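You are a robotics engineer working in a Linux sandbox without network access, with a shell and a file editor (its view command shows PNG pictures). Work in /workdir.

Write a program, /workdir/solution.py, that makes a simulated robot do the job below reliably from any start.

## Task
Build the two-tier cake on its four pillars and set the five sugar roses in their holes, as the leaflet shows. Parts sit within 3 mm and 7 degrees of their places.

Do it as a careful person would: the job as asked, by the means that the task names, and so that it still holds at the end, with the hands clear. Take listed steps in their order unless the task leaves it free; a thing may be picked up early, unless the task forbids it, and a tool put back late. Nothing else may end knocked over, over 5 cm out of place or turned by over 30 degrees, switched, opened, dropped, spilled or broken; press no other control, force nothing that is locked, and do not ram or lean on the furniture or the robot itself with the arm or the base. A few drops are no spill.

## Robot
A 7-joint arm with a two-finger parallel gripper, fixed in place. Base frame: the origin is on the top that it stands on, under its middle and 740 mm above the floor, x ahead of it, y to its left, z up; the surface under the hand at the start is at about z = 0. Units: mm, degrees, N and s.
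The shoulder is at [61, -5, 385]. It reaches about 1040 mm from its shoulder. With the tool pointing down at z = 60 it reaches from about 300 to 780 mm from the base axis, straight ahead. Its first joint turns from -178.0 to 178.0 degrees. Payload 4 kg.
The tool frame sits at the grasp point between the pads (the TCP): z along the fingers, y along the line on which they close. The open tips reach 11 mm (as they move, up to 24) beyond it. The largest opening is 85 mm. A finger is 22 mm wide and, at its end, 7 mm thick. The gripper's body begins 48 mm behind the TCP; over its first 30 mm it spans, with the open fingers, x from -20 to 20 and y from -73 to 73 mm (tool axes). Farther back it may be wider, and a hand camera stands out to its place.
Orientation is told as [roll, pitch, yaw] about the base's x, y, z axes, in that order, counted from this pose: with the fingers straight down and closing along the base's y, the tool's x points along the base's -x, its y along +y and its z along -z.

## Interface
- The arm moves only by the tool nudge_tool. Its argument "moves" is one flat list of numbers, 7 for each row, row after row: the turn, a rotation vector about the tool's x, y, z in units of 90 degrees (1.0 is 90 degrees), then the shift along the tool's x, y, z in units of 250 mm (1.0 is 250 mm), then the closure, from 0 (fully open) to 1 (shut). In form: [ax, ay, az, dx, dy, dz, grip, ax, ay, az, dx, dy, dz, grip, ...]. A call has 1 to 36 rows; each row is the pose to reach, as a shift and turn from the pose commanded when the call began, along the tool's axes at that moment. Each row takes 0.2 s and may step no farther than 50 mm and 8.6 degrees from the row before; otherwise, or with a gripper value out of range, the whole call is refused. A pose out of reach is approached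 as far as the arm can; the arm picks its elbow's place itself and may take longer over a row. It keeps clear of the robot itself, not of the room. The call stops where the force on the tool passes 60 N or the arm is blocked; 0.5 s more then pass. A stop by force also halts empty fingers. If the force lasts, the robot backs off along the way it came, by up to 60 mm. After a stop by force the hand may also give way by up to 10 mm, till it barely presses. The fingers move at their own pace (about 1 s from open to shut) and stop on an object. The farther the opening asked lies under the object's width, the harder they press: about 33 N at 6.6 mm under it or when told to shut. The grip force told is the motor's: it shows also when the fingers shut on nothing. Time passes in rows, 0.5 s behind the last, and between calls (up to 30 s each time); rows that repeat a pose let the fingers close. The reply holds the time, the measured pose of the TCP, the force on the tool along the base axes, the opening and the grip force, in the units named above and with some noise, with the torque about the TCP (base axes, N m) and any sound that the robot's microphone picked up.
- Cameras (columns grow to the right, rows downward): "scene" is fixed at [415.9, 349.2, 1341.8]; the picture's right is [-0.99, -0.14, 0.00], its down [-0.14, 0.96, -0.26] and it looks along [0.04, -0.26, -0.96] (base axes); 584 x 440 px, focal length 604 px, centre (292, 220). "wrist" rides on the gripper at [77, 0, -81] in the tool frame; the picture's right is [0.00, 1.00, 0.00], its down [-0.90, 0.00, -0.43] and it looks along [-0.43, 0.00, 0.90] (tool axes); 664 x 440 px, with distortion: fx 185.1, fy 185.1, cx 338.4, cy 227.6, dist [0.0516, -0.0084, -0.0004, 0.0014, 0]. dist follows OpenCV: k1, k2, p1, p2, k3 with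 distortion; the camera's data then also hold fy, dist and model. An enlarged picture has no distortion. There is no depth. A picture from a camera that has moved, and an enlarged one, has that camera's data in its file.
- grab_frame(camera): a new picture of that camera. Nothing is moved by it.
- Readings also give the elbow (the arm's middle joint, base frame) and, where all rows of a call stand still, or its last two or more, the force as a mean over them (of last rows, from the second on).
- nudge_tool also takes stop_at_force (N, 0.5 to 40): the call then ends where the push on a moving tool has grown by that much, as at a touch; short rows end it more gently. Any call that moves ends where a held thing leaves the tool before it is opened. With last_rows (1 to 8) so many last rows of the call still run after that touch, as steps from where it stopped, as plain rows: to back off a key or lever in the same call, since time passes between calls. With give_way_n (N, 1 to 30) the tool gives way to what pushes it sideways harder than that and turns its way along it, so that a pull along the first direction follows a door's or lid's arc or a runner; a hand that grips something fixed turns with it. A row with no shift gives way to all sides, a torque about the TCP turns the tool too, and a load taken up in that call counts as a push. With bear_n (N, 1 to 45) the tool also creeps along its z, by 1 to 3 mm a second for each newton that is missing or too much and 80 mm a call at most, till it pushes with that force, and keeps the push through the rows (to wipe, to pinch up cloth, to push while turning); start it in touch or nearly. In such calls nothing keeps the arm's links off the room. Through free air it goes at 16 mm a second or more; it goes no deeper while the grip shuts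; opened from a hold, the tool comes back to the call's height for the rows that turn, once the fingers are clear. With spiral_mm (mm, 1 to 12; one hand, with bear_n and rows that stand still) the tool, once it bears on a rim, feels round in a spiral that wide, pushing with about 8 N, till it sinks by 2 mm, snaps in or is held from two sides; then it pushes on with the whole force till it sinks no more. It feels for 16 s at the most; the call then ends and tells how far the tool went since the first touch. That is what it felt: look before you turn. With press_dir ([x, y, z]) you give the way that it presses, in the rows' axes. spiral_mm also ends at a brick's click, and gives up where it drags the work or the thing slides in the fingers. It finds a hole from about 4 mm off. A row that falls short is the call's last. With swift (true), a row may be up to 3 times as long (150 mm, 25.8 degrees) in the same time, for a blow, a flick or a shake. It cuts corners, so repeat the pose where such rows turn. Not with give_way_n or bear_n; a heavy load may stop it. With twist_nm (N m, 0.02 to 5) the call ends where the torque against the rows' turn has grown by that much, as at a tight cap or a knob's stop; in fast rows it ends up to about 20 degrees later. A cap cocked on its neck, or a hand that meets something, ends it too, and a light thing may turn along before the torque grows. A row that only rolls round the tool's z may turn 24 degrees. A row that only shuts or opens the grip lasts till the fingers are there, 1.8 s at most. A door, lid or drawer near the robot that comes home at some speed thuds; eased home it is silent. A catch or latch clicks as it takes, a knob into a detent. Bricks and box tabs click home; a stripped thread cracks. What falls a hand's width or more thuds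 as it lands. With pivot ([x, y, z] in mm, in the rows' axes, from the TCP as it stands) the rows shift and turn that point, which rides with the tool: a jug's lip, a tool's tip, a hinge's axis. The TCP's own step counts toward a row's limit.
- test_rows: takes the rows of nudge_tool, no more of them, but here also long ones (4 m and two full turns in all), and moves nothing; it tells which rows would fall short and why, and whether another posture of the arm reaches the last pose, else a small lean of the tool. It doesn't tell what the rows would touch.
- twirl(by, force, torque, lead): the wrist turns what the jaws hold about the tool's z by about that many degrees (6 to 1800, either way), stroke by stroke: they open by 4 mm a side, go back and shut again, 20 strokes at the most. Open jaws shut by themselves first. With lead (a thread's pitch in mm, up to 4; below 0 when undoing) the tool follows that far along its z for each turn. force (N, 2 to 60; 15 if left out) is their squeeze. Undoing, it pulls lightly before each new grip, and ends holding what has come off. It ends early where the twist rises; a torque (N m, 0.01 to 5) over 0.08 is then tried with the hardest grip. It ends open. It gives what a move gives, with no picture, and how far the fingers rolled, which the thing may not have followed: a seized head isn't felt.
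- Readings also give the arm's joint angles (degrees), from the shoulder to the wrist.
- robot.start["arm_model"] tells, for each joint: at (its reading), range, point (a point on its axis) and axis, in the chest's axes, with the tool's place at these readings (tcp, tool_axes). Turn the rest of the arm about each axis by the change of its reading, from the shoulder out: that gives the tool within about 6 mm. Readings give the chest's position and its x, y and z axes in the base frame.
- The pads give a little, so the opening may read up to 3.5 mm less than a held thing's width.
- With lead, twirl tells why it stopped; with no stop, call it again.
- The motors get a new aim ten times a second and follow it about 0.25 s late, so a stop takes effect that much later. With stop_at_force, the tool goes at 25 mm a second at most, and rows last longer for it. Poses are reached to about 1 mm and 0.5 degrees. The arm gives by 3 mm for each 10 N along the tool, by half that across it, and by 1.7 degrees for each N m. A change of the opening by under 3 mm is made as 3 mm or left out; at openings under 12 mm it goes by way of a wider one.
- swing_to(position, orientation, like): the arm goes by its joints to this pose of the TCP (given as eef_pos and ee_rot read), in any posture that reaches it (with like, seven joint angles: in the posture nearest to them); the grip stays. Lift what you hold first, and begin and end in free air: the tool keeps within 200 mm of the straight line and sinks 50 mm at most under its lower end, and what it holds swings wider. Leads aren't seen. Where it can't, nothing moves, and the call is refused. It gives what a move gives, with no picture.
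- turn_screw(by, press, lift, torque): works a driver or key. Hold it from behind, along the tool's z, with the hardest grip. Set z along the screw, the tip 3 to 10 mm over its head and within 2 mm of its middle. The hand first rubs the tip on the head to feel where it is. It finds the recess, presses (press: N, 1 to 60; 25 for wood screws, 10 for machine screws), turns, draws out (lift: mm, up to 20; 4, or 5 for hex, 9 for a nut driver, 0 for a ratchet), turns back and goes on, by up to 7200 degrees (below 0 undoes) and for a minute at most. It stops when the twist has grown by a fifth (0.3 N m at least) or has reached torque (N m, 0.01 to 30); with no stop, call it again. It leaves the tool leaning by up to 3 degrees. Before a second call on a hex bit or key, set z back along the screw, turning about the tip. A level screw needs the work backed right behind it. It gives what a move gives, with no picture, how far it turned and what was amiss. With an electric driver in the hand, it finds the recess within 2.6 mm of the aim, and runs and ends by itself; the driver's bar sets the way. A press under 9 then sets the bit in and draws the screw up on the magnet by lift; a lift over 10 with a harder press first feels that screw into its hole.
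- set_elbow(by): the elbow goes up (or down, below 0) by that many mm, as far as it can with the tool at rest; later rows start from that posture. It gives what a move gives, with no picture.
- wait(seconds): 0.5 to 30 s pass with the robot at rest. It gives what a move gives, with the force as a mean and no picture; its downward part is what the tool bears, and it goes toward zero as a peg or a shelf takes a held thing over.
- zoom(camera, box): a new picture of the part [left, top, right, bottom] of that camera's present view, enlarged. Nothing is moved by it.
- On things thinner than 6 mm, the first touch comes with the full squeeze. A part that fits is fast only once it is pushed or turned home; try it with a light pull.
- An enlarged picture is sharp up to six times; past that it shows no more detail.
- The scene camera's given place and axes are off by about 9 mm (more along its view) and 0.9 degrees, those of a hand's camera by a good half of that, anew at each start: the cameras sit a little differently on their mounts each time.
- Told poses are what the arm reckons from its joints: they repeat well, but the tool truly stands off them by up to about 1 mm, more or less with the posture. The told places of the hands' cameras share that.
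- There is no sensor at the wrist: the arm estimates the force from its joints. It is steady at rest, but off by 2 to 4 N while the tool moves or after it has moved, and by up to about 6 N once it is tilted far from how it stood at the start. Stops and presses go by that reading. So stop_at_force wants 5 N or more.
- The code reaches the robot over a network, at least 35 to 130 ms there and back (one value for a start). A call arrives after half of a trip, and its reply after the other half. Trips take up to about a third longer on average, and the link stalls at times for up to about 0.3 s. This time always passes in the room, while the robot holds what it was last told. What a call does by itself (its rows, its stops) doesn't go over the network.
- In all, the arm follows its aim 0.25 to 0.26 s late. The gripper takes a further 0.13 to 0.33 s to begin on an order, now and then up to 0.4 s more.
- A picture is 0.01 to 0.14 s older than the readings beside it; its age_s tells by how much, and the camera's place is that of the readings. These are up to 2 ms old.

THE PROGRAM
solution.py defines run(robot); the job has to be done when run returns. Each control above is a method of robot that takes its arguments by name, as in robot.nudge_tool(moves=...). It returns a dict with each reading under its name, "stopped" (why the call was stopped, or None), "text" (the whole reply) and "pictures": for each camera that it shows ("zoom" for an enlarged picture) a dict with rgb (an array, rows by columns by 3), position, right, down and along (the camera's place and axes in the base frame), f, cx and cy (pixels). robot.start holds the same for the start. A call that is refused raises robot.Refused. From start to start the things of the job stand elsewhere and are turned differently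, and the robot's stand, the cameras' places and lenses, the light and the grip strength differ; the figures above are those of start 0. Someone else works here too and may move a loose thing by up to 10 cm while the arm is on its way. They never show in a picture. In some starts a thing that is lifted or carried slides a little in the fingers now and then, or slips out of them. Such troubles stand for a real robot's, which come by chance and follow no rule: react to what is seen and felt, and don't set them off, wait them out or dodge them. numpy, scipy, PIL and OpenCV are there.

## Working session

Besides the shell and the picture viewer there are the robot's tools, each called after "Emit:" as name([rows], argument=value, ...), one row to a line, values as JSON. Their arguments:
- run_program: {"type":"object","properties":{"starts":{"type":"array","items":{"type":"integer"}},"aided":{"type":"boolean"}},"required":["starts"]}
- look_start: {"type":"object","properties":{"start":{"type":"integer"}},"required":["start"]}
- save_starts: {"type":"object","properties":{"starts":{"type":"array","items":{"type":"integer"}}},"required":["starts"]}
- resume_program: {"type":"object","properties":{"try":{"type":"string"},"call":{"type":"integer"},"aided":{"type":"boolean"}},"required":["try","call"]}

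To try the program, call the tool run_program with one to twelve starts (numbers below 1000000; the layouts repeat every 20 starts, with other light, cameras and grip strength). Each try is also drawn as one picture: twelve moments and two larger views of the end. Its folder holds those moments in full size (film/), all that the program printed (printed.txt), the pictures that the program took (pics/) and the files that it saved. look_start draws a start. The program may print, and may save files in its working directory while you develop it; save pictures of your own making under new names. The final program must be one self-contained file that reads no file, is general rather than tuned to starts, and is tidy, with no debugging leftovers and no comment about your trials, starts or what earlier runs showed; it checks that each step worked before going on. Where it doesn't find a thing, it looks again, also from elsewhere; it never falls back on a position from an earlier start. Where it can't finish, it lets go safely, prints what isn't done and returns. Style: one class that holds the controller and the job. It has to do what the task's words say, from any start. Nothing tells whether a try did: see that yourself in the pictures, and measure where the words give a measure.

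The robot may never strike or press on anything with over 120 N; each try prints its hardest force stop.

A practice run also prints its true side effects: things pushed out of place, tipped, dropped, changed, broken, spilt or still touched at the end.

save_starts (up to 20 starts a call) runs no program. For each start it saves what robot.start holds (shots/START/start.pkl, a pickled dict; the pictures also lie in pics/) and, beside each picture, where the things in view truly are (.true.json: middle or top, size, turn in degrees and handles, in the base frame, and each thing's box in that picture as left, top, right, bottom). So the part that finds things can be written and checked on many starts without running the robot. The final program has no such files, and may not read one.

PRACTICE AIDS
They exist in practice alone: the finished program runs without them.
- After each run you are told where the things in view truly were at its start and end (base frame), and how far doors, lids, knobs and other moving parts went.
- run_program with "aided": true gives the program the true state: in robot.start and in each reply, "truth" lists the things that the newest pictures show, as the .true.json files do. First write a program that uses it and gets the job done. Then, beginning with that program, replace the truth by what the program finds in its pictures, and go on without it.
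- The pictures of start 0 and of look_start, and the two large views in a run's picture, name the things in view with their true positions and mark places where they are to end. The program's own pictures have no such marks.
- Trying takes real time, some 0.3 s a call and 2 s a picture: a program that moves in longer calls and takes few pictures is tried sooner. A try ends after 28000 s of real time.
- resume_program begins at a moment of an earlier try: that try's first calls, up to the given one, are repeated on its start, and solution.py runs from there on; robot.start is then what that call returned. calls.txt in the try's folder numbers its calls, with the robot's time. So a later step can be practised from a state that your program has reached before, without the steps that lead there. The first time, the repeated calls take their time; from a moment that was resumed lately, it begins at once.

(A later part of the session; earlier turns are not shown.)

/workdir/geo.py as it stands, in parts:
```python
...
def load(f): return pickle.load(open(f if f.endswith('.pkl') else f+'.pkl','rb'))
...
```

Emit:
resume_program(try="013_start0", call=248, aided=true)

```text
start 0: the program ran to its end; ended at 344 s after 17 calls; force stops 0; side effects: none; picture: runs/037_start0/film.png
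truly, at the start (base frame, mm): large iced cake middle [422.0, 44.0, 50.0], turned 95.0 degrees; cake pillar middle [588.0, 82.0, 73.0], turned -179.0 degrees; cake pillar middle [590.0, 33.0, 73.0], turned -179.0 degrees; cake pillar middle [591.0, -19.0, 73.0], turned -179.0 degrees; cake pillar middle [591.0, -68.0, 73.0], turned -179.0 degrees; pink sugar rose middle [677.0, 149.0, 39.0], turned -179.0 degrees; pink sugar rose middle [680.0, -16.0, 39.0], turned -179.0 degrees; yellow sugar rose middle [678.0, 94.0, 39.0], turned -179.0 degrees; yellow sugar rose middle [681.0, -71.0, 39.0], turned -179.0 degrees; small iced cake middle [224.0, 30.0, 74.0], turned -179.0 degrees; red sugar rose middle [679.0, 39.0, 42.0], turned -179.0 degrees; tiered cake leaflet middle [499.0, -300.0, 133.0], turned 179.0 degrees; pillar holder middle [589.0, 7.0, 29.0], turned -179.0 degrees; wooden pastry board middle [429.0, 34.0, 6.0], turned -179.0 degrees; rose holder middle [679.0, 39.0, 25.0], turned -179.0 degrees
truly, at the end (base frame, mm): large iced cake middle [423.0, 46.0, 50.0], turned 94.0 degrees; pink sugar rose middle [361.0, 42.0, 88.0], turned 95.0 degrees; pink sugar rose middle [484.0, 51.0, 88.0], turned 94.0 degrees; yellow sugar rose middle [418.0, 107.0, 88.0], turned -176.0 degrees; small iced cake middle [423.0, 46.0, 169.0], turned -176.0 degrees; red sugar rose middle [679.0, 39.0, 42.0], turned -179.0 degrees; wooden pastry board middle [429.0, 34.0, 6.0], turned -179.0 degrees; pillar holder middle [590.0, 7.0, 29.0], turned -179.0 degrees; beech riser middle [224.0, 30.0, 28.0], turned -179.0 degrees; rose holder middle [679.0, 39.0, 25.0], turned -179.0 degrees; tiered cake leaflet middle [499.0, -300.0, 133.0], turned 179.0 degrees
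0 (0, 1.5, 0)
over 70.8 3.9 | [420.0, 44.0, 188.0] -175.0 0
low 70.8 3.7 | [421.0, 45.0, 177.0] -175.0 0
open 77.5 1.8 | [420.0, 44.0, 169.0] -177.0 0
up 85.2 0.0 | [423.0, 46.0, 169.0] -176.0 0
```

Emit:
resume_program(try="013_start0", call=248, aided=true)

```text
start 0: the program ran to its end; ended at 344 s after 17 calls; force stops 0; side effects: none; picture: runs/038_start0/film.png
truly, at the start (base frame, mm): large iced cake middle [422.0, 44.0, 50.0], turned 95.0 degrees; cake pillar middle [588.0, 82.0, 73.0], turned -179.0 degrees; cake pillar middle [590.0, 33.0, 73.0], turned -179.0 degrees; cake pillar middle [591.0, -19.0, 73.0], turned -179.0 degrees; cake pillar middle [591.0, -68.0, 73.0], turned -179.0 degrees; pink sugar rose middle [677.0, 149.0, 39.0], turned -179.0 degrees; pink sugar rose middle [680.0, -16.0, 39.0], turned -179.0 degrees; yellow sugar rose middle [678.0, 94.0, 39.0], turned -179.0 degrees; yellow sugar rose middle [681.0, -71.0, 39.0], turned -179.0 degrees; small iced cake middle [224.0, 30.0, 74.0], turned -179.0 degrees; red sugar rose middle [679.0, 39.0, 42.0], turned -179.0 degrees; tiered cake leaflet middle [499.0, -300.0, 133.0], turned 179.0 degrees; pillar holder middle [589.0, 7.0, 29.0], turned -179.0 degrees; wooden pastry board middle [429.0, 34.0, 6.0], turned -179.0 degrees; rose holder middle [679.0, 39.0, 25.0], turned -179.0 degrees
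truly, at the end (base frame, mm): large iced cake middle [422.0, 44.0, 50.0], turned 95.0 degrees; pink sugar rose middle [361.0, 38.0, 88.0], turned 95.0 degrees; pink sugar rose middle [483.0, 49.0, 88.0], turned 95.0 degrees; yellow sugar rose middle [417.0, 105.0, 88.0], turned -175.0 degrees; small iced cake middle [422.0, 43.0, 169.0], turned -175.0 degrees; red sugar rose middle [679.0, 39.0, 42.0], turned -179.0 degrees; wooden pastry board middle [429.0, 34.0, 6.0], turned -179.0 degrees; pillar holder middle [590.0, 7.0, 29.0], turned -179.0 degrees; beech riser middle [224.0, 30.0, 28.0], turned -179.0 degrees; rose holder middle [679.0, 39.0, 25.0], turned -179.0 degrees; tiered cake leaflet middle [499.0, -300.0, 133.0], turned 179.0 degrees
1 (1.5, -1, 2)
over 70.8 4.1 | [424.0, 44.0, 188.0] -173.0 0
low 70.8 2.9 | [423.0, 44.0, 177.0] -173.0 0
open 77.3 1.9 | [423.0, 44.0, 169.0] -175.0 0
up 85.2 0.1 | [422.0, 43.0, 169.0] -175.0 0
```

Emit:
resume_program(try="013_start0", call=248, aided=true)

```text
start 0: the program ran to its end; ended at 344 s after 17 calls; force stops 0; side effects: none; picture: runs/039_start0/film.png
truly, at the start (base frame, mm): large iced cake middle [422.0, 44.0, 50.0], turned 95.0 degrees; cake pillar middle [588.0, 82.0, 73.0], turned -179.0 degrees; cake pillar middle [590.0, 33.0, 73.0], turned -179.0 degrees; cake pillar middle [591.0, -19.0, 73.0], turned -179.0 degrees; cake pillar middle [591.0, -68.0, 73.0], turned -179.0 degrees; pink sugar rose middle [677.0, 149.0, 39.0], turned -179.0 degrees; pink sugar rose middle [680.0, -16.0, 39.0], turned -179.0 degrees; yellow sugar rose middle [678.0, 94.0, 39.0], turned -179.0 degrees; yellow sugar rose middle [681.0, -71.0, 39.0], turned -179.0 degrees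; small iced cake middle [224.0, 30.0, 74.0], turned -179.0 degrees; red sugar rose middle [679.0, 39.0, 42.0], turned -179.0 degrees; tiered cake leaflet middle [499.0, -300.0, 133.0], turned 179.0 degrees; pillar holder middle [589.0, 7.0, 29.0], turned -179.0 degrees; wooden pastry board middle [429.0, 34.0, 6.0], turned -179.0 degrees; rose holder middle [679.0, 39.0, 25.0], turned -179.0 degrees
truly, at the end (base frame, mm): large iced cake middle [421.0, 45.0, 50.0], turned 95.0 degrees; pink sugar rose middle [360.0, 40.0, 88.0], turned 95.0 degrees; pink sugar rose middle [482.0, 50.0, 88.0], turned 95.0 degrees; yellow sugar rose middle [417.0, 106.0, 88.0], turned -176.0 degrees; small iced cake middle [422.0, 44.0, 169.0], turned -175.0 degrees; red sugar rose middle [679.0, 39.0, 42.0], turned -179.0 degrees; wooden pastry board middle [429.0, 34.0, 6.0], turned -179.0 degrees; pillar holder middle [590.0, 7.0, 29.0], turned -179.0 degrees; beech riser middle [224.0, 30.0, 28.0], turned -179.0 degrees; rose holder middle [679.0, 39.0, 25.0], turned -179.0 degrees; tiered cake leaflet middle [499.0, -300.0, 133.0], turned 179.0 degrees
2 (-1.5, 1, -2)
over 70.8 4.1 | [420.0, 43.0, 187.0] -177.0 0
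low 70.8 3.5 | [420.0, 43.0, 178.0] -177.0 0
open 77.5 2.0 | [420.0, 43.0, 172.0] -174.0 3
up 85.2 0.0 | [422.0, 44.0, 169.0] -175.0 0
```

Emit:
resume_program(try="013_start0", call=248, aided=true)

```text
start 0: the program ran to its end; ended at 344 s after 17 calls; force stops 0; side effects: none; picture: runs/040_start0/film.png
truly, at the start (base frame, mm): large iced cake middle [422.0, 44.0, 50.0], turned 95.0 degrees; cake pillar middle [588.0, 82.0, 73.0], turned -179.0 degrees; cake pillar middle [590.0, 33.0, 73.0], turned -179.0 degrees; cake pillar middle [591.0, -19.0, 73.0], turned -179.0 degrees; cake pillar middle [591.0, -68.0, 73.0], turned -179.0 degrees; pink sugar rose middle [677.0, 149.0, 39.0], turned -179.0 degrees; pink sugar rose middle [680.0, -16.0, 39.0], turned -179.0 degrees; yellow sugar rose middle [678.0, 94.0, 39.0], turned -179.0 degrees; yellow sugar rose middle [681.0, -71.0, 39.0], turned -179.0 degrees; small iced cake middle [224.0, 30.0, 74.0], turned -179.0 degrees; red sugar rose middle [679.0, 39.0, 42.0], turned -179.0 degrees; tiered cake leaflet middle [499.0, -300.0, 133.0], turned 179.0 degrees; pillar holder middle [589.0, 7.0, 29.0], turned -179.0 degrees; wooden pastry board middle [429.0, 34.0, 6.0], turned -179.0 degrees; rose holder middle [679.0, 39.0, 25.0], turned -179.0 degrees
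truly, at the end (base frame, mm): large iced cake middle [423.0, 43.0, 50.0], turned 94.0 degrees; pink sugar rose middle [362.0, 38.0, 88.0], turned 95.0 degrees; pink sugar rose middle [484.0, 47.0, 88.0], turned 96.0 degrees; yellow sugar rose middle [419.0, 104.0, 88.0], turned -176.0 degrees; small iced cake middle [424.0, 43.0, 169.0], turned -175.0 degrees; red sugar rose middle [679.0, 39.0, 42.0], turned -179.0 degrees; wooden pastry board middle [429.0, 34.0, 6.0], turned -179.0 degrees; pillar holder middle [590.0, 7.0, 29.0], turned -179.0 degrees; beech riser middle [224.0, 30.0, 28.0], turned -179.0 degrees; rose holder middle [679.0, 39.0, 25.0], turned -179.0 degrees; tiered cake leaflet middle [499.0, -300.0, 133.0], turned 179.0 degrees
3 (0, -2.2, 0)
over 70.8 4.0 | [424.0, 42.0, 188.0] -175.0 0
low 70.8 3.6 | [423.0, 42.0, 177.0] -175.0 0
open 77.5 2.5 | [423.0, 43.0, 170.0] -174.0 2
up 85.2 0.0 | [424.0, 43.0, 169.0] -175.0 0
```

```bash
cd /workdir; ls runs | tail -4; tail -n 22 solution.py | head -8
```

```text
037_start0
038_start0
039_start0
040_start0
        s.move(s.aim[0]+UP*30)
import os
V=[(0,1.5,0),(1.5,-1,2),(-1.5,1,-2),(0,-2.2,0),(2,2,0),(-2,-1,3)]
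class X(J):
    def __init__(s,robot):
        s.r=robot; s.read(robot.wait(seconds=0.5)); s.aim=(s.p,s.R); s.errs=[]; s.grip=0
    def tr(s,tag):
        t=s.r.grab_frame(camera='wrist')['truth']; c=[x for x in t if 'small' in x['name']][0]
```

Emit:
resume_program(try="013_start0", call=248, aided=true)

```text
start 0: the program ran to its end; ended at 344 s after 17 calls; force stops 0; side effects: none; picture: runs/041_start0/film.png
truly, at the start (base frame, mm): large iced cake middle [422.0, 44.0, 50.0], turned 95.0 degrees; cake pillar middle [588.0, 82.0, 73.0], turned -179.0 degrees; cake pillar middle [590.0, 33.0, 73.0], turned -179.0 degrees; cake pillar middle [591.0, -19.0, 73.0], turned -179.0 degrees; cake pillar middle [591.0, -68.0, 73.0], turned -179.0 degrees; pink sugar rose middle [677.0, 149.0, 39.0], turned -179.0 degrees; pink sugar rose middle [680.0, -16.0, 39.0], turned -179.0 degrees; yellow sugar rose middle [678.0, 94.0, 39.0], turned -179.0 degrees; yellow sugar rose middle [681.0, -71.0, 39.0], turned -179.0 degrees; small iced cake middle [224.0, 30.0, 74.0], turned -179.0 degrees; red sugar rose middle [679.0, 39.0, 42.0], turned -179.0 degrees; tiered cake leaflet middle [499.0, -300.0, 133.0], turned 179.0 degrees; pillar holder middle [589.0, 7.0, 29.0], turned -179.0 degrees; wooden pastry board middle [429.0, 34.0, 6.0], turned -179.0 degrees; rose holder middle [679.0, 39.0, 25.0], turned -179.0 degrees
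truly, at the end (base frame, mm): large iced cake middle [421.0, 44.0, 50.0], turned 95.0 degrees; pink sugar rose middle [360.0, 38.0, 88.0], turned 95.0 degrees; pink sugar rose middle [482.0, 49.0, 88.0], turned 92.0 degrees; yellow sugar rose middle [416.0, 105.0, 88.0], turned -176.0 degrees; small iced cake middle [421.0, 45.0, 169.0], turned -174.0 degrees; red sugar rose middle [679.0, 39.0, 42.0], turned -179.0 degrees; wooden pastry board middle [429.0, 34.0, 6.0], turned -179.0 degrees; pillar holder middle [590.0, 7.0, 29.0], turned -179.0 degrees; beech riser middle [224.0, 30.0, 28.0], turned -179.0 degrees; rose holder middle [679.0, 39.0, 25.0], turned -179.0 degrees; tiered cake leaflet middle [499.0, -300.0, 133.0], turned 179.0 degrees
4 (2, 2, 0)
over 71.3 3.4 | [421.0, 46.0, 187.0] -175.0 0
low 71.3 3.3 | [422.0, 46.0, 177.0] -174.0 0
open 78.0 2.9 | [420.0, 44.0, 169.0] -175.0 0
up 85.2 0.1 | [421.0, 45.0, 169.0] -174.0 0
```

```bash
cd /workdir && ls && cat collect.py
```

```text
base.py
cal1.py
collect.py
e1.py
e2.py
e3.py
e4.py
e5.py
e6.py
e7.py
e8.py
e9.py
geo.py
kin.py
mk.sh
mont.py
mp.py
pics
runs
shots
solution.py
start0
t1.py
tmp
import numpy as np, cv2, pickle
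from scipy.spatial.transform import Rotation as Rot
UP=np.array([0,0,1.]); DOWN=np.diag([-1.,1,-1])
def hand(bearing,lean=0):
    return Rot.from_euler('yz',[-lean,bearing+180],degrees=True).as_matrix()@DOWN
def way(a): return np.array([np.cos(np.radians(a)),np.sin(np.radians(a)),0])
def wrap(a,p=360): return (a+p/2)%p-p/2
class J:
    def __init__(s,robot):
        s.r=robot; s.grip=0; s.read(robot.start); s.aim=(s.p,s.R); s.n=0; s.seen={}
        w=robot.start['pictures']['wrist']; s.A=np.array([w['right'],w['down'],w['along']])@s.R
        s.truth=robot.start.get('truth') or []; s.all=list(s.truth); s.errs=[]
    def read(s,r):
        s.last=r; s.p=np.array(r['eef_pos']); s.R=Rot.from_euler('xyz',r['ee_rot'],degrees=True).as_matrix()@DOWN; s.w=r['width']; s.f=r['grasp_force']
    def move(s,p=None,R=None,w=None,step=35,turn=7,**kw):
        p=s.aim[0] if p is None else np.array(p,float); R=s.aim[1] if R is None else R
        if w is not None: s.grip=float(np.clip(1-w/85.2,0,1))
        p0,R0=s.aim; d=R0.T@(p-p0); rv=Rot.from_matrix(R0.T@R).as_rotvec(degrees=True)
        n=int(min(36,max(1,np.ceil(max(np.linalg.norm(d)/step,np.linalg.norm(rv)/turn)))))
        s.read(s.r.nudge_tool(moves=[float(v) for k in range(1,n+1) for v in [*(rv*k/n/90),*(d*k/n/250),s.grip]],**kw))
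        if s.last['stopped'] or np.linalg.norm(s.p-p)>3:
            print('  STOP',s.last['t'],s.last['stopped'],s.p,np.round(p),s.w,s.f,s.last['contact_force']); s.aim=(s.p,s.R); return False
        s.errs.append(s.p-p)
        s.aim=(p+0.25*(s.p-p),Rot.from_rotvec(0.25*Rot.from_matrix(s.R@R.T).as_rotvec()).as_matrix()@R); return True
    def go(s,p,R,z,**kw):
        if s.p[2]<z-2: s.move([*s.aim[0][:2],z],step=20)
        if np.degrees(Rot.from_matrix(s.R.T@R).magnitude())>120:
            m=(s.p+p)/2; s.move([*m[:2],z],hand(np.degrees(np.arctan2(m[1],m[0]-60))))
        s.move([*p[:2],max(z,p[2])],R,**kw)
        if p[2]<z: s.move(p,R,step=20)
    def shot(s,name,X=None,half=0):
        s.read(s.r.wait(seconds=0.5))
        if X is None: r=s.r.grab_frame(camera='wrist'); pic=r['pictures']['wrist']
        else:
            c=s.A@(s.R.T@(np.array(X)-s.p)-[77,0,-82]); uv=c[:2]/c[2]; r2=uv@uv
            uv=uv*(1+0.0516*r2-0.0084*r2*r2)*185.1+[338.4,227.6]; h=max(37,half/c[2]*185.1)
            r=s.r.zoom(camera='wrist',box=[float(v) for v in [max(0,uv[0]-h*1.5),max(0,uv[1]-h),min(664,uv[0]+h*1.5),min(440,uv[1]+h)]]); pic=r['pictures']['zoom']
        s.truth=r.get('truth') or []
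        for t in s.truth:
            same=[a for a in s.all if a['name']==t['name']]
            n={'cake pillar':4,'pink sugar rose':2,'yellow sugar rose':2}.get(t['name'],1)
            if n==1:
                if same and np.linalg.norm(np.subtract(same[0]['centre'],t['centre']))>4 and not ('small' in t['name'] and name in('sheld','sover','sset','sloose')) and not ('red' in t['name'] and name[:2]=='r4'): print('  MOVED',name,s.last['t'],t['name'],same[0]['centre'],same[0]['yaw'],'->',t['centre'],t['yaw'])
                s.all=[a for a in s.all if a['name']!=t['name']]+[t]
        s.n+=1; pickle.dump(dict(pic=dict(pic),p=s.p,R=s.R,w=s.w,truth=s.truth),open('%02d_%s.pkl'%(s.n,name),'wb'))
    def get(s,name): return [t for t in s.truth if name in t['name']]
    def one(s,name): return [t for t in s.all if name in t['name']][0]
    def near(s,name,X): return min(s.get(name),key=lambda t:np.linalg.norm(np.array(t['centre'])-X))
    def hole(s,k,r):
        t=s.one('large'); a=s.b+wrap(t['yaw']-s.b,90)+k; return np.array([*t['centre'][:2],88])+r*way(a),a
    def part(s,name,tag,zg,w,zsafe,k,r,bear,L,seat,H=None):
        t=s.one('large'); hold=s.one('pillar holder' if 'pillar' in name else 'rose holder'); hb=s.b+wrap(hold['yaw']-s.b,180)
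        R=hand(hb+90)
        s.go([*hold['centre'][:2],225],R,225,w=w); s.shot(tag+'row',hold['centre'],130)
        c=[x for x in s.get(name) if np.linalg.norm(np.subtract(x['centre'],s.one('large')['centre'])[:2])>85]
        if not c: print('none',name); return
        c=max(c,key=lambda x:x['centre'][1]); P=np.array(c['centre'])
        if c['tilt']>10: print('lying',c); return
        for i in range(2):
            s.move([*P[:2],zg+(62 if 'pillar' in name else 40)],R); s.shot(tag+'pre',P,60)
            c=s.near(name,P); Q=np.array(c['centre']); 
            if np.linalg.norm(Q-P)<3: break
            print('  shifted',P,Q); P=Q; s.move(s.p+UP*40)
        s.move([*P[:2],zg],R,step=8,stop_at_force=9); s.move(w=0)
        rel0=s.R.T@(P-s.p)
        s.move([*P[:2],zg+75],R,step=15); s.shot(tag+'held',s.p+s.R@rel0,L*0.6+10)
        c=s.near(name,s.p+s.R@rel0); rel1=s.R.T@(c['centre']-s.p)
        Hh,a=s.hole(k,r) if H is None else (H(),s.b); R=hand(a+bear)
        s.go(Hh+UP*(rel0[2]+L/2+70),R,zsafe); s.shot(tag+'over',Hh+UP*40,110)
        Hh,a=s.hole(k,r) if H is None else (H(),s.b)
        c=s.near(name,s.p+s.R@rel0); rel2=s.R.T@(c['centre']-s.p)
        if max(np.linalg.norm(rel1-rel0),np.linalg.norm(rel2-rel0))>2.2 or c['tilt']>1: print(tag,'w',s.w,s.f,'rel',rel0.round(),rel1.round(),rel2.round(),c['tilt'])
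        if s.w<10: print('LOST',s.get(name)); s.move(w=w); return
        s.move(Hh+UP*(L/2+8)-R@rel2,R,step=15); s.shot(tag+'hover',s.p+s.R@rel2,L*0.6+14)
        s.move(Hh+UP*(L/2-seat+1)-R@rel2,R,step=4,stop_at_force=8); s.move(w=s.w+14)
        s.move(s.aim[0]+UP*70,step=15); s.shot(tag+'set',Hh+UP*20,90)
        c=s.near(name,Hh)
        if np.linalg.norm((c['centre']-Hh)[:2])>2.5 or c['tilt']>2 or abs(c['centre'][2]-Hh[2]-L/2+seat)>2: print(tag,'set',(c['centre']-Hh).round(),c['tilt'],s.last['t'])
    def run(s):
        t=s.one('board') if [a for a in s.all if 'board' in a['name']] else s.one('large')
        B=np.array(t['centre']); az=np.degrees(np.arctan2(B[1],B[0]-60))
        s.move([*s.p[:2],380]); s.move([*B[:2],380])
        s.read(s.r.swing_to(position=[float(B[0]),float(B[1]),380.],orientation=[0,0,float(wrap(az+180))],like=[float(az),20,0,90,0,70,0])); s.aim=(np.array([*B[:2],380.]),hand(az))
        s.move([*B[:2],340],hand(az+90)); s.shot('full'); s.shot('survey',B,250)
        s.b=az+wrap(s.one('board')['yaw']-az,180)
        L=np.array([*s.one('large')['centre'][:2],87])
        for b,l,z in [(80,0,170),(0,0,250),(0,22,190),(-80,0,170)]:
            s.move([*L[:2],z],hand(az+b,l)); s.shot('cal',L,95)
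        for i,(k,b) in enumerate([(135,-180),(225,-180),(45,0),(-45,0)]): s.part('cake pillar','p%d'%i,99,38,245,k,36,b,110,50)
        for i,(n,k,b) in enumerate([('pink',180,-180),('pink',0,0),('yellow',90,0),('yellow',-90,0)]): s.part(n,'r%d'%i,64,46,215,k,62,b,38,18)
        for i in range(2):
            S=np.array(s.one('small')['centre'])*[1,1,0]; sa=np.degrees(np.arctan2(S[1],S[0]-60))
            s.go(S+way(sa)*40+UP*190,hand(sa,22),240,w=85.2); s.shot('stop',S+UP*80,80)
        s.move(w=0); v=s.b+75
        s.go(S+way(v)*135+UP*200,hand(v,30),220); s.move(S+way(v)*135+UP*105,hand(v,62)); s.shot('side',S+UP*65,40)
        s.move(S+way(v)*135+UP*200,hand(v,30))
        R=hand(sa,22)
        for i in range(2):
            s.go(S+UP*135,R,200,w=85.2); s.shot('spre',S+UP*80,70); S0=S; S=np.array(s.one('small')['centre'])*[1,1,0]
            if np.linalg.norm(S-S0)<3: break
            print('  shifted',S0,S)
        s.move(S+UP*82,R,step=4,stop_at_force=7); s.move(w=69); print('tier grip',s.w,s.f)
        s.move(S+UP*205,R,step=10); s.shot('sheld',s.p,75); c=s.one('small'); print('  held',s.w,s.f,(c['centre']-s.p).round(),c['tilt'],c['yaw'])
        t=s.one('large'); L=np.array([*t['centre'][:2],0]); R=hand(sa+wrap(t['yaw']-c['yaw'],90),22)
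        s.move(L+UP*205,R,step=15); s.shot('sover',s.p,100); c=s.one('small'); print('  over',s.w,s.f,(c['centre']-s.p).round(),c['tilt'],c['yaw'])
        if s.f<1.5: print('LOST tier',c); return
        L=np.array([*s.one('large')['centre'][:2],0]); off=s.p-c['centre']
        s.move(L+UP*177+off,R,step=4); s.move(w=76); s.shot('sloose',s.p,75); c=s.one('small'); print('  loose',s.w,s.f,(c['centre']-L).round(),c['tilt'],c['yaw']); s.move(w=85.2); s.move(s.aim[0]+UP*55,step=5); s.shot('sset',L+UP*170,80); c=s.one('small'); print('  set',(c['centre']-L).round(),c['tilt'],c['yaw'],t['yaw'])
        s.move(s.aim[0]+UP*40)
        s.go(np.array([*s.one('rose holder')['centre'][:2],225])-way(s.b)*90,hand(s.b),270)
        s.part('red','r4',67,56,280,0,0,0,45,18,H=lambda:np.array([*s.one('small')['centre'][:2],200]))
        s.move(s.aim[0]+UP*30)
def run(robot): J(robot).run()
```

```bash
cd /workdir && cat geo.py cal1.py mp.py e8.py; ls runs/025_start21 | head -80; ls shots/0 shots/0/pics
```

```text
import numpy as np, cv2, pickle
from base import *
def load(f): return pickle.load(open(f if f.endswith('.pkl') else f+'.pkl','rb'))
def axes(p): return np.array([p['right'],p['down'],p['along']])
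def rays(p,uv):
    uv=np.asarray(uv,float).reshape(-1,2)
    if 'dist' in p:
        K=np.array([[p['f'],0,p['cx']],[0,p['fy'],p['cy']],[0,0,1]])
        n=cv2.undistortPoints(uv[:,None],K,np.array(p['dist'],float))[:,0]
    else: n=(uv-[p['cx'],p['cy']])/p['f']
    return np.c_[n,np.ones(len(n))]@axes(p)
def onz(p,uv,z):
    r=rays(p,uv); return p['position']+r*((z-p['position'][2])/r[:,2])[:,None]
def proj(p,X):
    c=(np.asarray(X,float).reshape(-1,3)-p['position'])@axes(p).T
    n=c[:,:2]/c[:,2:]
    if 'dist' in p:
        K=np.array([[p['f'],0,p['cx']],[0,p['fy'],p['cy']],[0,0,1]])
        return cv2.projectPoints(c,np.zeros(3),np.zeros(3),K,np.array(p['dist'],float))[0][:,0]
    return n*p['f']+[p['cx'],p['cy']]
def corr(p,x):
    A=axes(p); u,_,v=np.linalg.svd(A); A=u@v; q=dict(p); q['position']=p['position']+A.T@x[:3]
    B=Rot.from_rotvec(x[3:6],degrees=True).as_matrix()@A
    q['right'],q['down'],q['along']=B; return q
def circ(c,r,z,n=73): a=np.linspace(0,2*np.pi,n); return np.c_[c[0]+r*np.cos(a),c[1]+r*np.sin(a),a*0+z]
def draw(p,sets,k=2):
    im=cv2.resize(p['rgb'][...,::-1],None,fx=k,fy=k,interpolation=cv2.INTER_CUBIC)
    for i,X in enumerate(sets):
        for u in proj(p,X): cv2.circle(im,tuple(int(v) for v in u*k),1,[(0,200,0),(255,0,0),(0,0,255),(0,200,200)][i%4],-1)
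    return im
from geo import *
from scipy.optimize import least_squares
np.set_printoptions(precision=2,suppress=True,linewidth=150)
D='runs/005_start7/'
pat=lambda a,r1=36,r2=62: np.array([[r*np.cos(a+k*np.pi/4),r*np.sin(a+k*np.pi/4),0] for k in range(8) for r in [r1 if k%2 else r2]])
def corr(p,x):
    A=axes(p); u,_,v=np.linalg.svd(A); A=u@v; q=dict(p); q['position']=p['position']+A.T@x[:3]
    B=Rot.from_rotvec(x[3:6],degrees=True).as_matrix()@A
    q['right'],q['down'],q['along']=B; return q
obs=[]
for i in range(6):
    d=load(D+'c%d'%i); p=d['pic']
    g=cv2.cvtColor(p['rgb'],cv2.COLOR_RGB2GRAY)
    k,lab,st,ce=cv2.connectedComponentsWithStats((g<110).astype(np.uint8))
    X=onz(p,ce,87); P=pat(np.radians(2))+[488,-69,87]
    for j in range(8):
        m=np.argmin(np.linalg.norm(X-P[j],axis=1)+(st[:,4]<10)*100)
        if np.linalg.norm(X[m]-P[j])<8: obs.append((p,j,ce[m]+0.5,i))
def res(x):
    P=pat(np.radians(x[9]),x[10],x[11])+x[6:9]
    return np.concatenate([(proj(corr(p,x),P[j])[0]-uv)/p['f']*np.linalg.norm(P[j]-p['position']) for p,j,uv,i in obs])
r=least_squares(res,np.r_[np.zeros(6),488,-69,87,2,36,62]); print(r.x,len(obs),r.fun.std())
print(np.sqrt(np.diag(np.linalg.inv(r.jac.T@r.jac)))*r.fun.std())
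for i in range(6): print(i,r.fun.reshape(-1,2)[[o[3]==i for o in obs]].mean(0),r.fun.reshape(-1,2)[[o[3]==i for o in obs]].std(0))
x=r.x; np.save('tmp/cal7.npy',x)
def circ(c,r,z): a=np.linspace(0,2*np.pi,73); return np.c_[c[0]+r*np.cos(a),c[1]+r*np.sin(a),a*0+z]
ims=[]
for n in ['s0','s1','s2']:
    p=corr(load(D+n)['pic'],x); im=cv2.resize(p['rgb'][...,::-1],None,fx=1.5,fy=1.5,interpolation=cv2.INTER_CUBIC)
    for r_,z in [(62,44),(62,48),(42,100),(40,100),(42,55),(3.5,104)]:
        for u in proj(p,circ([282,-47],r_,z)): cv2.circle(im,tuple(int(v) for v in u*1.5),1,(0,200,0),-1)
    ims.append(im)
cv2.imwrite('tmp/a.png',np.hstack(ims[:2]))
import sys,glob,pickle,cv2,numpy as np
out,nc,sc=sys.argv[1],int(sys.argv[2]),float(sys.argv[3]); fs=sys.argv[4:]
ims=[]
for f in fs:
    d=pickle.load(open(f,'rb')); im=np.ascontiguousarray((d['pic']['rgb'] if 'pic' in d else d['rgb'])[...,::-1]); im=cv2.resize(im,None,fx=sc,fy=sc,interpolation=cv2.INTER_AREA if sc<1 else cv2.INTER_CUBIC)
    cv2.putText(im,f.split('start')[-1][:-4],(4,14),0,0.5,(0,255,0),1); ims.append(im)
h=max(i.shape[0] for i in ims); w=max(i.shape[1] for i in ims)
ims=[cv2.copyMakeBorder(i,0,h-i.shape[0],0,w-i.shape[1],0) for i in ims]
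while len(ims)%nc: ims.append(ims[0]*0)
cv2.imwrite(out,np.vstack([np.hstack(ims[k:k+nc]) for k in range(0,len(ims),nc)]))
import os
V=[(0,1.5,0),(1.5,-1,2),(-1.5,1,-2),(0,-2.2,0),(2,2,0),(-2,-1,3)]
class X(J):
    def __init__(s,robot):
        s.r=robot; s.read(robot.wait(seconds=0.5)); s.aim=(s.p,s.R); s.errs=[]; s.grip=0
    def tr(s,tag):
        t=s.r.grab_frame(camera='wrist')['truth']; c=[x for x in t if 'small' in x['name']][0]
        print(tag,s.w,s.f,'|',c['centre'],c['yaw'],c['tilt'])
        return np.array(c['centre'])
    def run(s):
        i=max(int(d[:3]) for d in os.listdir('/workdir/runs'))-37
        df,de,da=V[i]; print(i,V[i])
        S=np.array([224.2,30,0]); R=hand(46,22); s.move(S+UP*135,R); s.move(S+UP*86,R,step=4); s.move(w=70.5); s.r.wait(seconds=4)
        s.move(S+UP*92,R,step=2); s.r.wait(seconds=2); s.move(S+UP*200,R,step=10)
        R=hand(50+da,22); L=np.array([421.8,44,0])+df*way(50)+de*way(140)
        s.move(L+UP*200,R,step=15); c=s.tr('over'); off=s.p-c; off[:2]*=0.5
        s.move(L+UP*178+off,R,step=4); s.tr('low')
        s.move(w=77); s.tr('open')
        s.move(w=85.2)
        s.move(s.aim[0]+UP*50,step=4); s.tr('up')
def run(robot): X(robot).run()
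01_full.pkl
02_survey.pkl
03_cal.pkl
04_cal.pkl
05_cal.pkl
06_cal.pkl
07_p0row.pkl
08_p0pre.pkl
09_p0held.pkl
10_p0over.pkl
11_p0hover.pkl
12_p0set.pkl
13_p1row.pkl
14_p1pre.pkl
15_p1held.pkl
16_p1over.pkl
17_p1hover.pkl
18_p1set.pkl
19_p2row.pkl
20_p2pre.pkl
21_p2held.pkl
22_p2over.pkl
23_p2hover.pkl
24_p2set.pkl
25_p3row.pkl
26_p3pre.pkl
27_p3held.pkl
28_p3over.pkl
29_p3hover.pkl
30_p3set.pkl
31_r0row.pkl
32_r0pre.pkl
33_r0held.pkl
34_r0over.pkl
35_r0hover.pkl
36_r0set.pkl
37_r1row.pkl
38_r1pre.pkl
39_r1held.pkl
40_r1over.pkl
41_r1hover.pkl
42_r1set.pkl
43_r2row.pkl
44_r2pre.pkl
45_r2held.pkl
46_r2over.pkl
47_r2hover.pkl
48_r2set.pkl
49_r3row.pkl
50_r3pre.pkl
51_r3held.pkl
52_r3over.pkl
53_r3hover.pkl
54_r3set.pkl
55_stop.pkl
56_stop.pkl
57_side.pkl
58_spre.pkl
59_sheld.pkl
60_sover.pkl
61_sloose.pkl
62_sset.pkl
63_r4row.pkl
64_r4pre.pkl
65_r4held.pkl
66_r4over.pkl
67_r4hover.pkl
68_r4set.pkl
calls.txt
film
film.png
pics
printed.txt
solution.py
shots/0:
pics
start.pkl

shots/0/pics:
000_scene.json
000_scene.png
000_scene.true.json
000_wrist.json
000_wrist.png
000_wrist.true.json
```

View /workdir/start0/pics/000_scene.png

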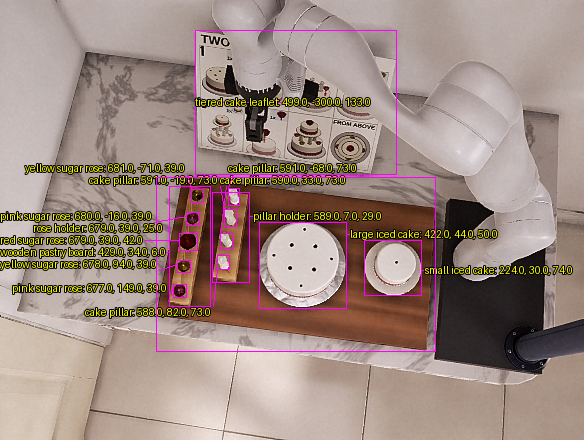

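```bash
cd /workdir && python mp.py tmp/a.png 3 0.8 runs/025_start21/02_survey.pkl runs/025_start25/02_survey.pkl runs/013_start11/02_survey.pkl runs/013_start0/02_survey.pkl runs/025_start28/02_survey.pkl runs/025_start24/02_survey.pkl; python -c "
import pickle
d=pickle.load(open('runs/025_start21/02_survey.pkl','rb'))
print({k:(v.shape if k=='rgb' else v) for k,v in d['pic'].items()})
for t in d['truth']: print(t)
d=pickle.load(open('shots/0/start.pkl','rb'))
print(d.keys())
for c in d['pictures']: print(c,{k:(v.shape if k=='rgb' else v) for k,v in d['pictures'][c].items()})
"
```

```text
{'position': array([480.4, 158.9, 421.8]), 'right': array([0.9832, 0.1827, 0.0014]), 'down': array([ 0.1641, -0.886 ,  0.4336]), 'along': array([ 0.0805, -0.4261, -0.9011]), 'f': 368.7, 'cx': 333.9, 'cy': 315.4, 'age_s': 0.022, 'rgb': (441, 664, 3)}
{'name': 'large iced cake', 'centre': [492.0, 53.0, 50.0], 'size': [196.0, 196.0, 75.0], 'yaw': 177.0, 'tilt': 0, 'foot_top_z': [12.0, 87.0]}
{'name': 'cake pillar', 'centre': [657.0, 119.0, 73.0], 'size': [20.0, 20.0, 110.0], 'yaw': 177.0, 'tilt': 0, 'foot_top_z': [18.0, 128.0]}
{'name': 'cake pillar', 'centre': [655.0, 70.0, 73.0], 'size': [20.0, 20.0, 110.0], 'yaw': 177.0, 'tilt': 2, 'foot_top_z': [18.0, 128.0]}
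{'name': 'cake pillar', 'centre': [651.0, 18.0, 73.0], 'size': [20.0, 20.0, 110.0], 'yaw': 177.0, 'tilt': 2, 'foot_top_z': [18.0, 128.0]}
{'name': 'cake pillar', 'centre': [648.0, -31.0, 73.0], 'size': [20.0, 20.0, 110.0], 'yaw': 177.0, 'tilt': 0, 'foot_top_z': [18.0, 128.0]}
{'name': 'pink sugar rose', 'centre': [750.0, 178.0, 39.0], 'size': [27.0, 27.0, 38.0], 'yaw': 177.0, 'tilt': 0, 'foot_top_z': [20.0, 58.0]}
{'name': 'pink sugar rose', 'centre': [740.0, 13.0, 39.0], 'size': [27.0, 27.0, 38.0], 'yaw': 177.0, 'tilt': 0, 'foot_top_z': [20.0, 58.0]}
{'name': 'yellow sugar rose', 'centre': [747.0, 123.0, 39.0], 'size': [27.0, 27.0, 38.0], 'yaw': 177.0, 'tilt': 0, 'foot_top_z': [20.0, 58.0]}
{'name': 'yellow sugar rose', 'centre': [737.0, -41.0, 39.0], 'size': [27.0, 27.0, 38.0], 'yaw': 177.0, 'tilt': 0, 'foot_top_z': [20.0, 58.0]}
{'name': 'small iced cake', 'centre': [290.0, 96.0, 74.0], 'size': [124.0, 124.0, 60.0], 'yaw': 177.0, 'tilt': 0, 'foot_top_z': [44.0, 104.0]}
{'name': 'red sugar rose', 'centre': [744.0, 68.0, 42.0], 'size': [36.0, 36.0, 45.0], 'yaw': 177.0, 'tilt': 0, 'foot_top_z': [20.0, 65.0]}
{'name': 'wooden pastry board', 'centre': [494.0, 83.0, 6.0], 'size': [600.0, 330.0, 12.0], 'yaw': 177.0, 'tilt': 0, 'foot_top_z': [0.0, 12.0]}
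{'name': 'pillar holder', 'centre': [652.0, 44.0, 29.0], 'size': [50.0, 200.0, 34.0], 'yaw': 177.0, 'tilt': 0, 'foot_top_z': [12.0, 46.0]}
{'name': 'rose holder', 'centre': [744.0, 68.0, 25.0], 'size': [45.0, 270.0, 26.0], 'yaw': 177.0, 'tilt': 0, 'foot_top_z': [12.0, 38.0]}
{'name': 'tiered cake leaflet', 'centre': [546.0, -236.0, 133.0], 'size': [420.0, 193.0, 265.0], 'yaw': 178.0, 'tilt': 0, 'foot_top_z': [0.0, 265.0]}
dict_keys(['stopped', 'text', 't', 'eef_pos', 'ee_rot', 'contact_force', 'torque', 'width', 'grasp_force', 'joint angles', 'elbow', 'chest position', 'chest axes', 'pictures', 'arm_model'])
scene {'position': array([ 415.9,  349.2, 1341.8]), 'right': array([-0.9897, -0.1429,  0.    ]), 'down': array([-0.1379,  0.9551, -0.2622]), 'along': array([ 0.0375, -0.2595, -0.965 ]), 'f': 604.4, 'cx': 292.0, 'cy': 220.0, 'age_s': 0.071, 'rgb': (440, 584, 3)}
wrist {'position': array([ 449.2, -132.9,  467.6]), 'right': array([-2.5e-03,  1.0e+00,  3.0e-04]), 'down': array([0.9016, 0.0021, 0.4326]), 'along': array([ 0.4326,  0.0014, -0.9016]), 'f': 185.1, 'cx': 338.4, 'cy': 227.6, 'fy': 185.1, 'dist': array([ 0.0516, -0.0084, -0.0004,  0.0014,  0.    ]), 'model': 'radial', 'age_s': 0.03, 'rgb': (440, 664, 3)}
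```

View /workdir/tmp/a.png

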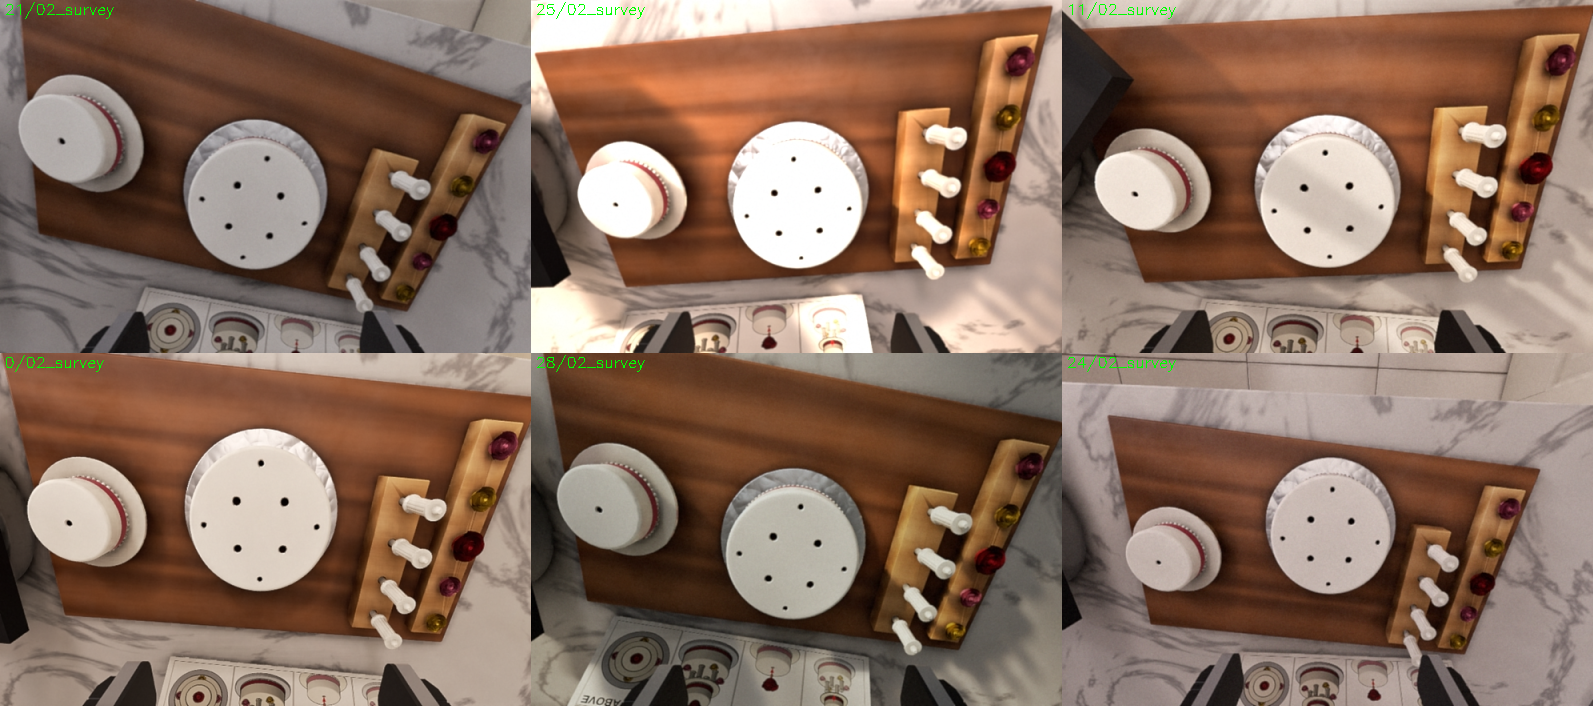

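```bash
cd /workdir && D=runs/025_start24; python mp.py tmp/a.png 4 0.6 $D/07_* $D/08_* $D/09_* $D/10_* $D/11_* $D/12_* $D/31_* $D/32_* $D/33_* $D/34_* $D/35_* $D/36_* $D/55_* $D/57_* $D/58_* $D/59_* $D/60_* $D/62_* $D/66_* $D/68_*
```

```text
(no output)
```

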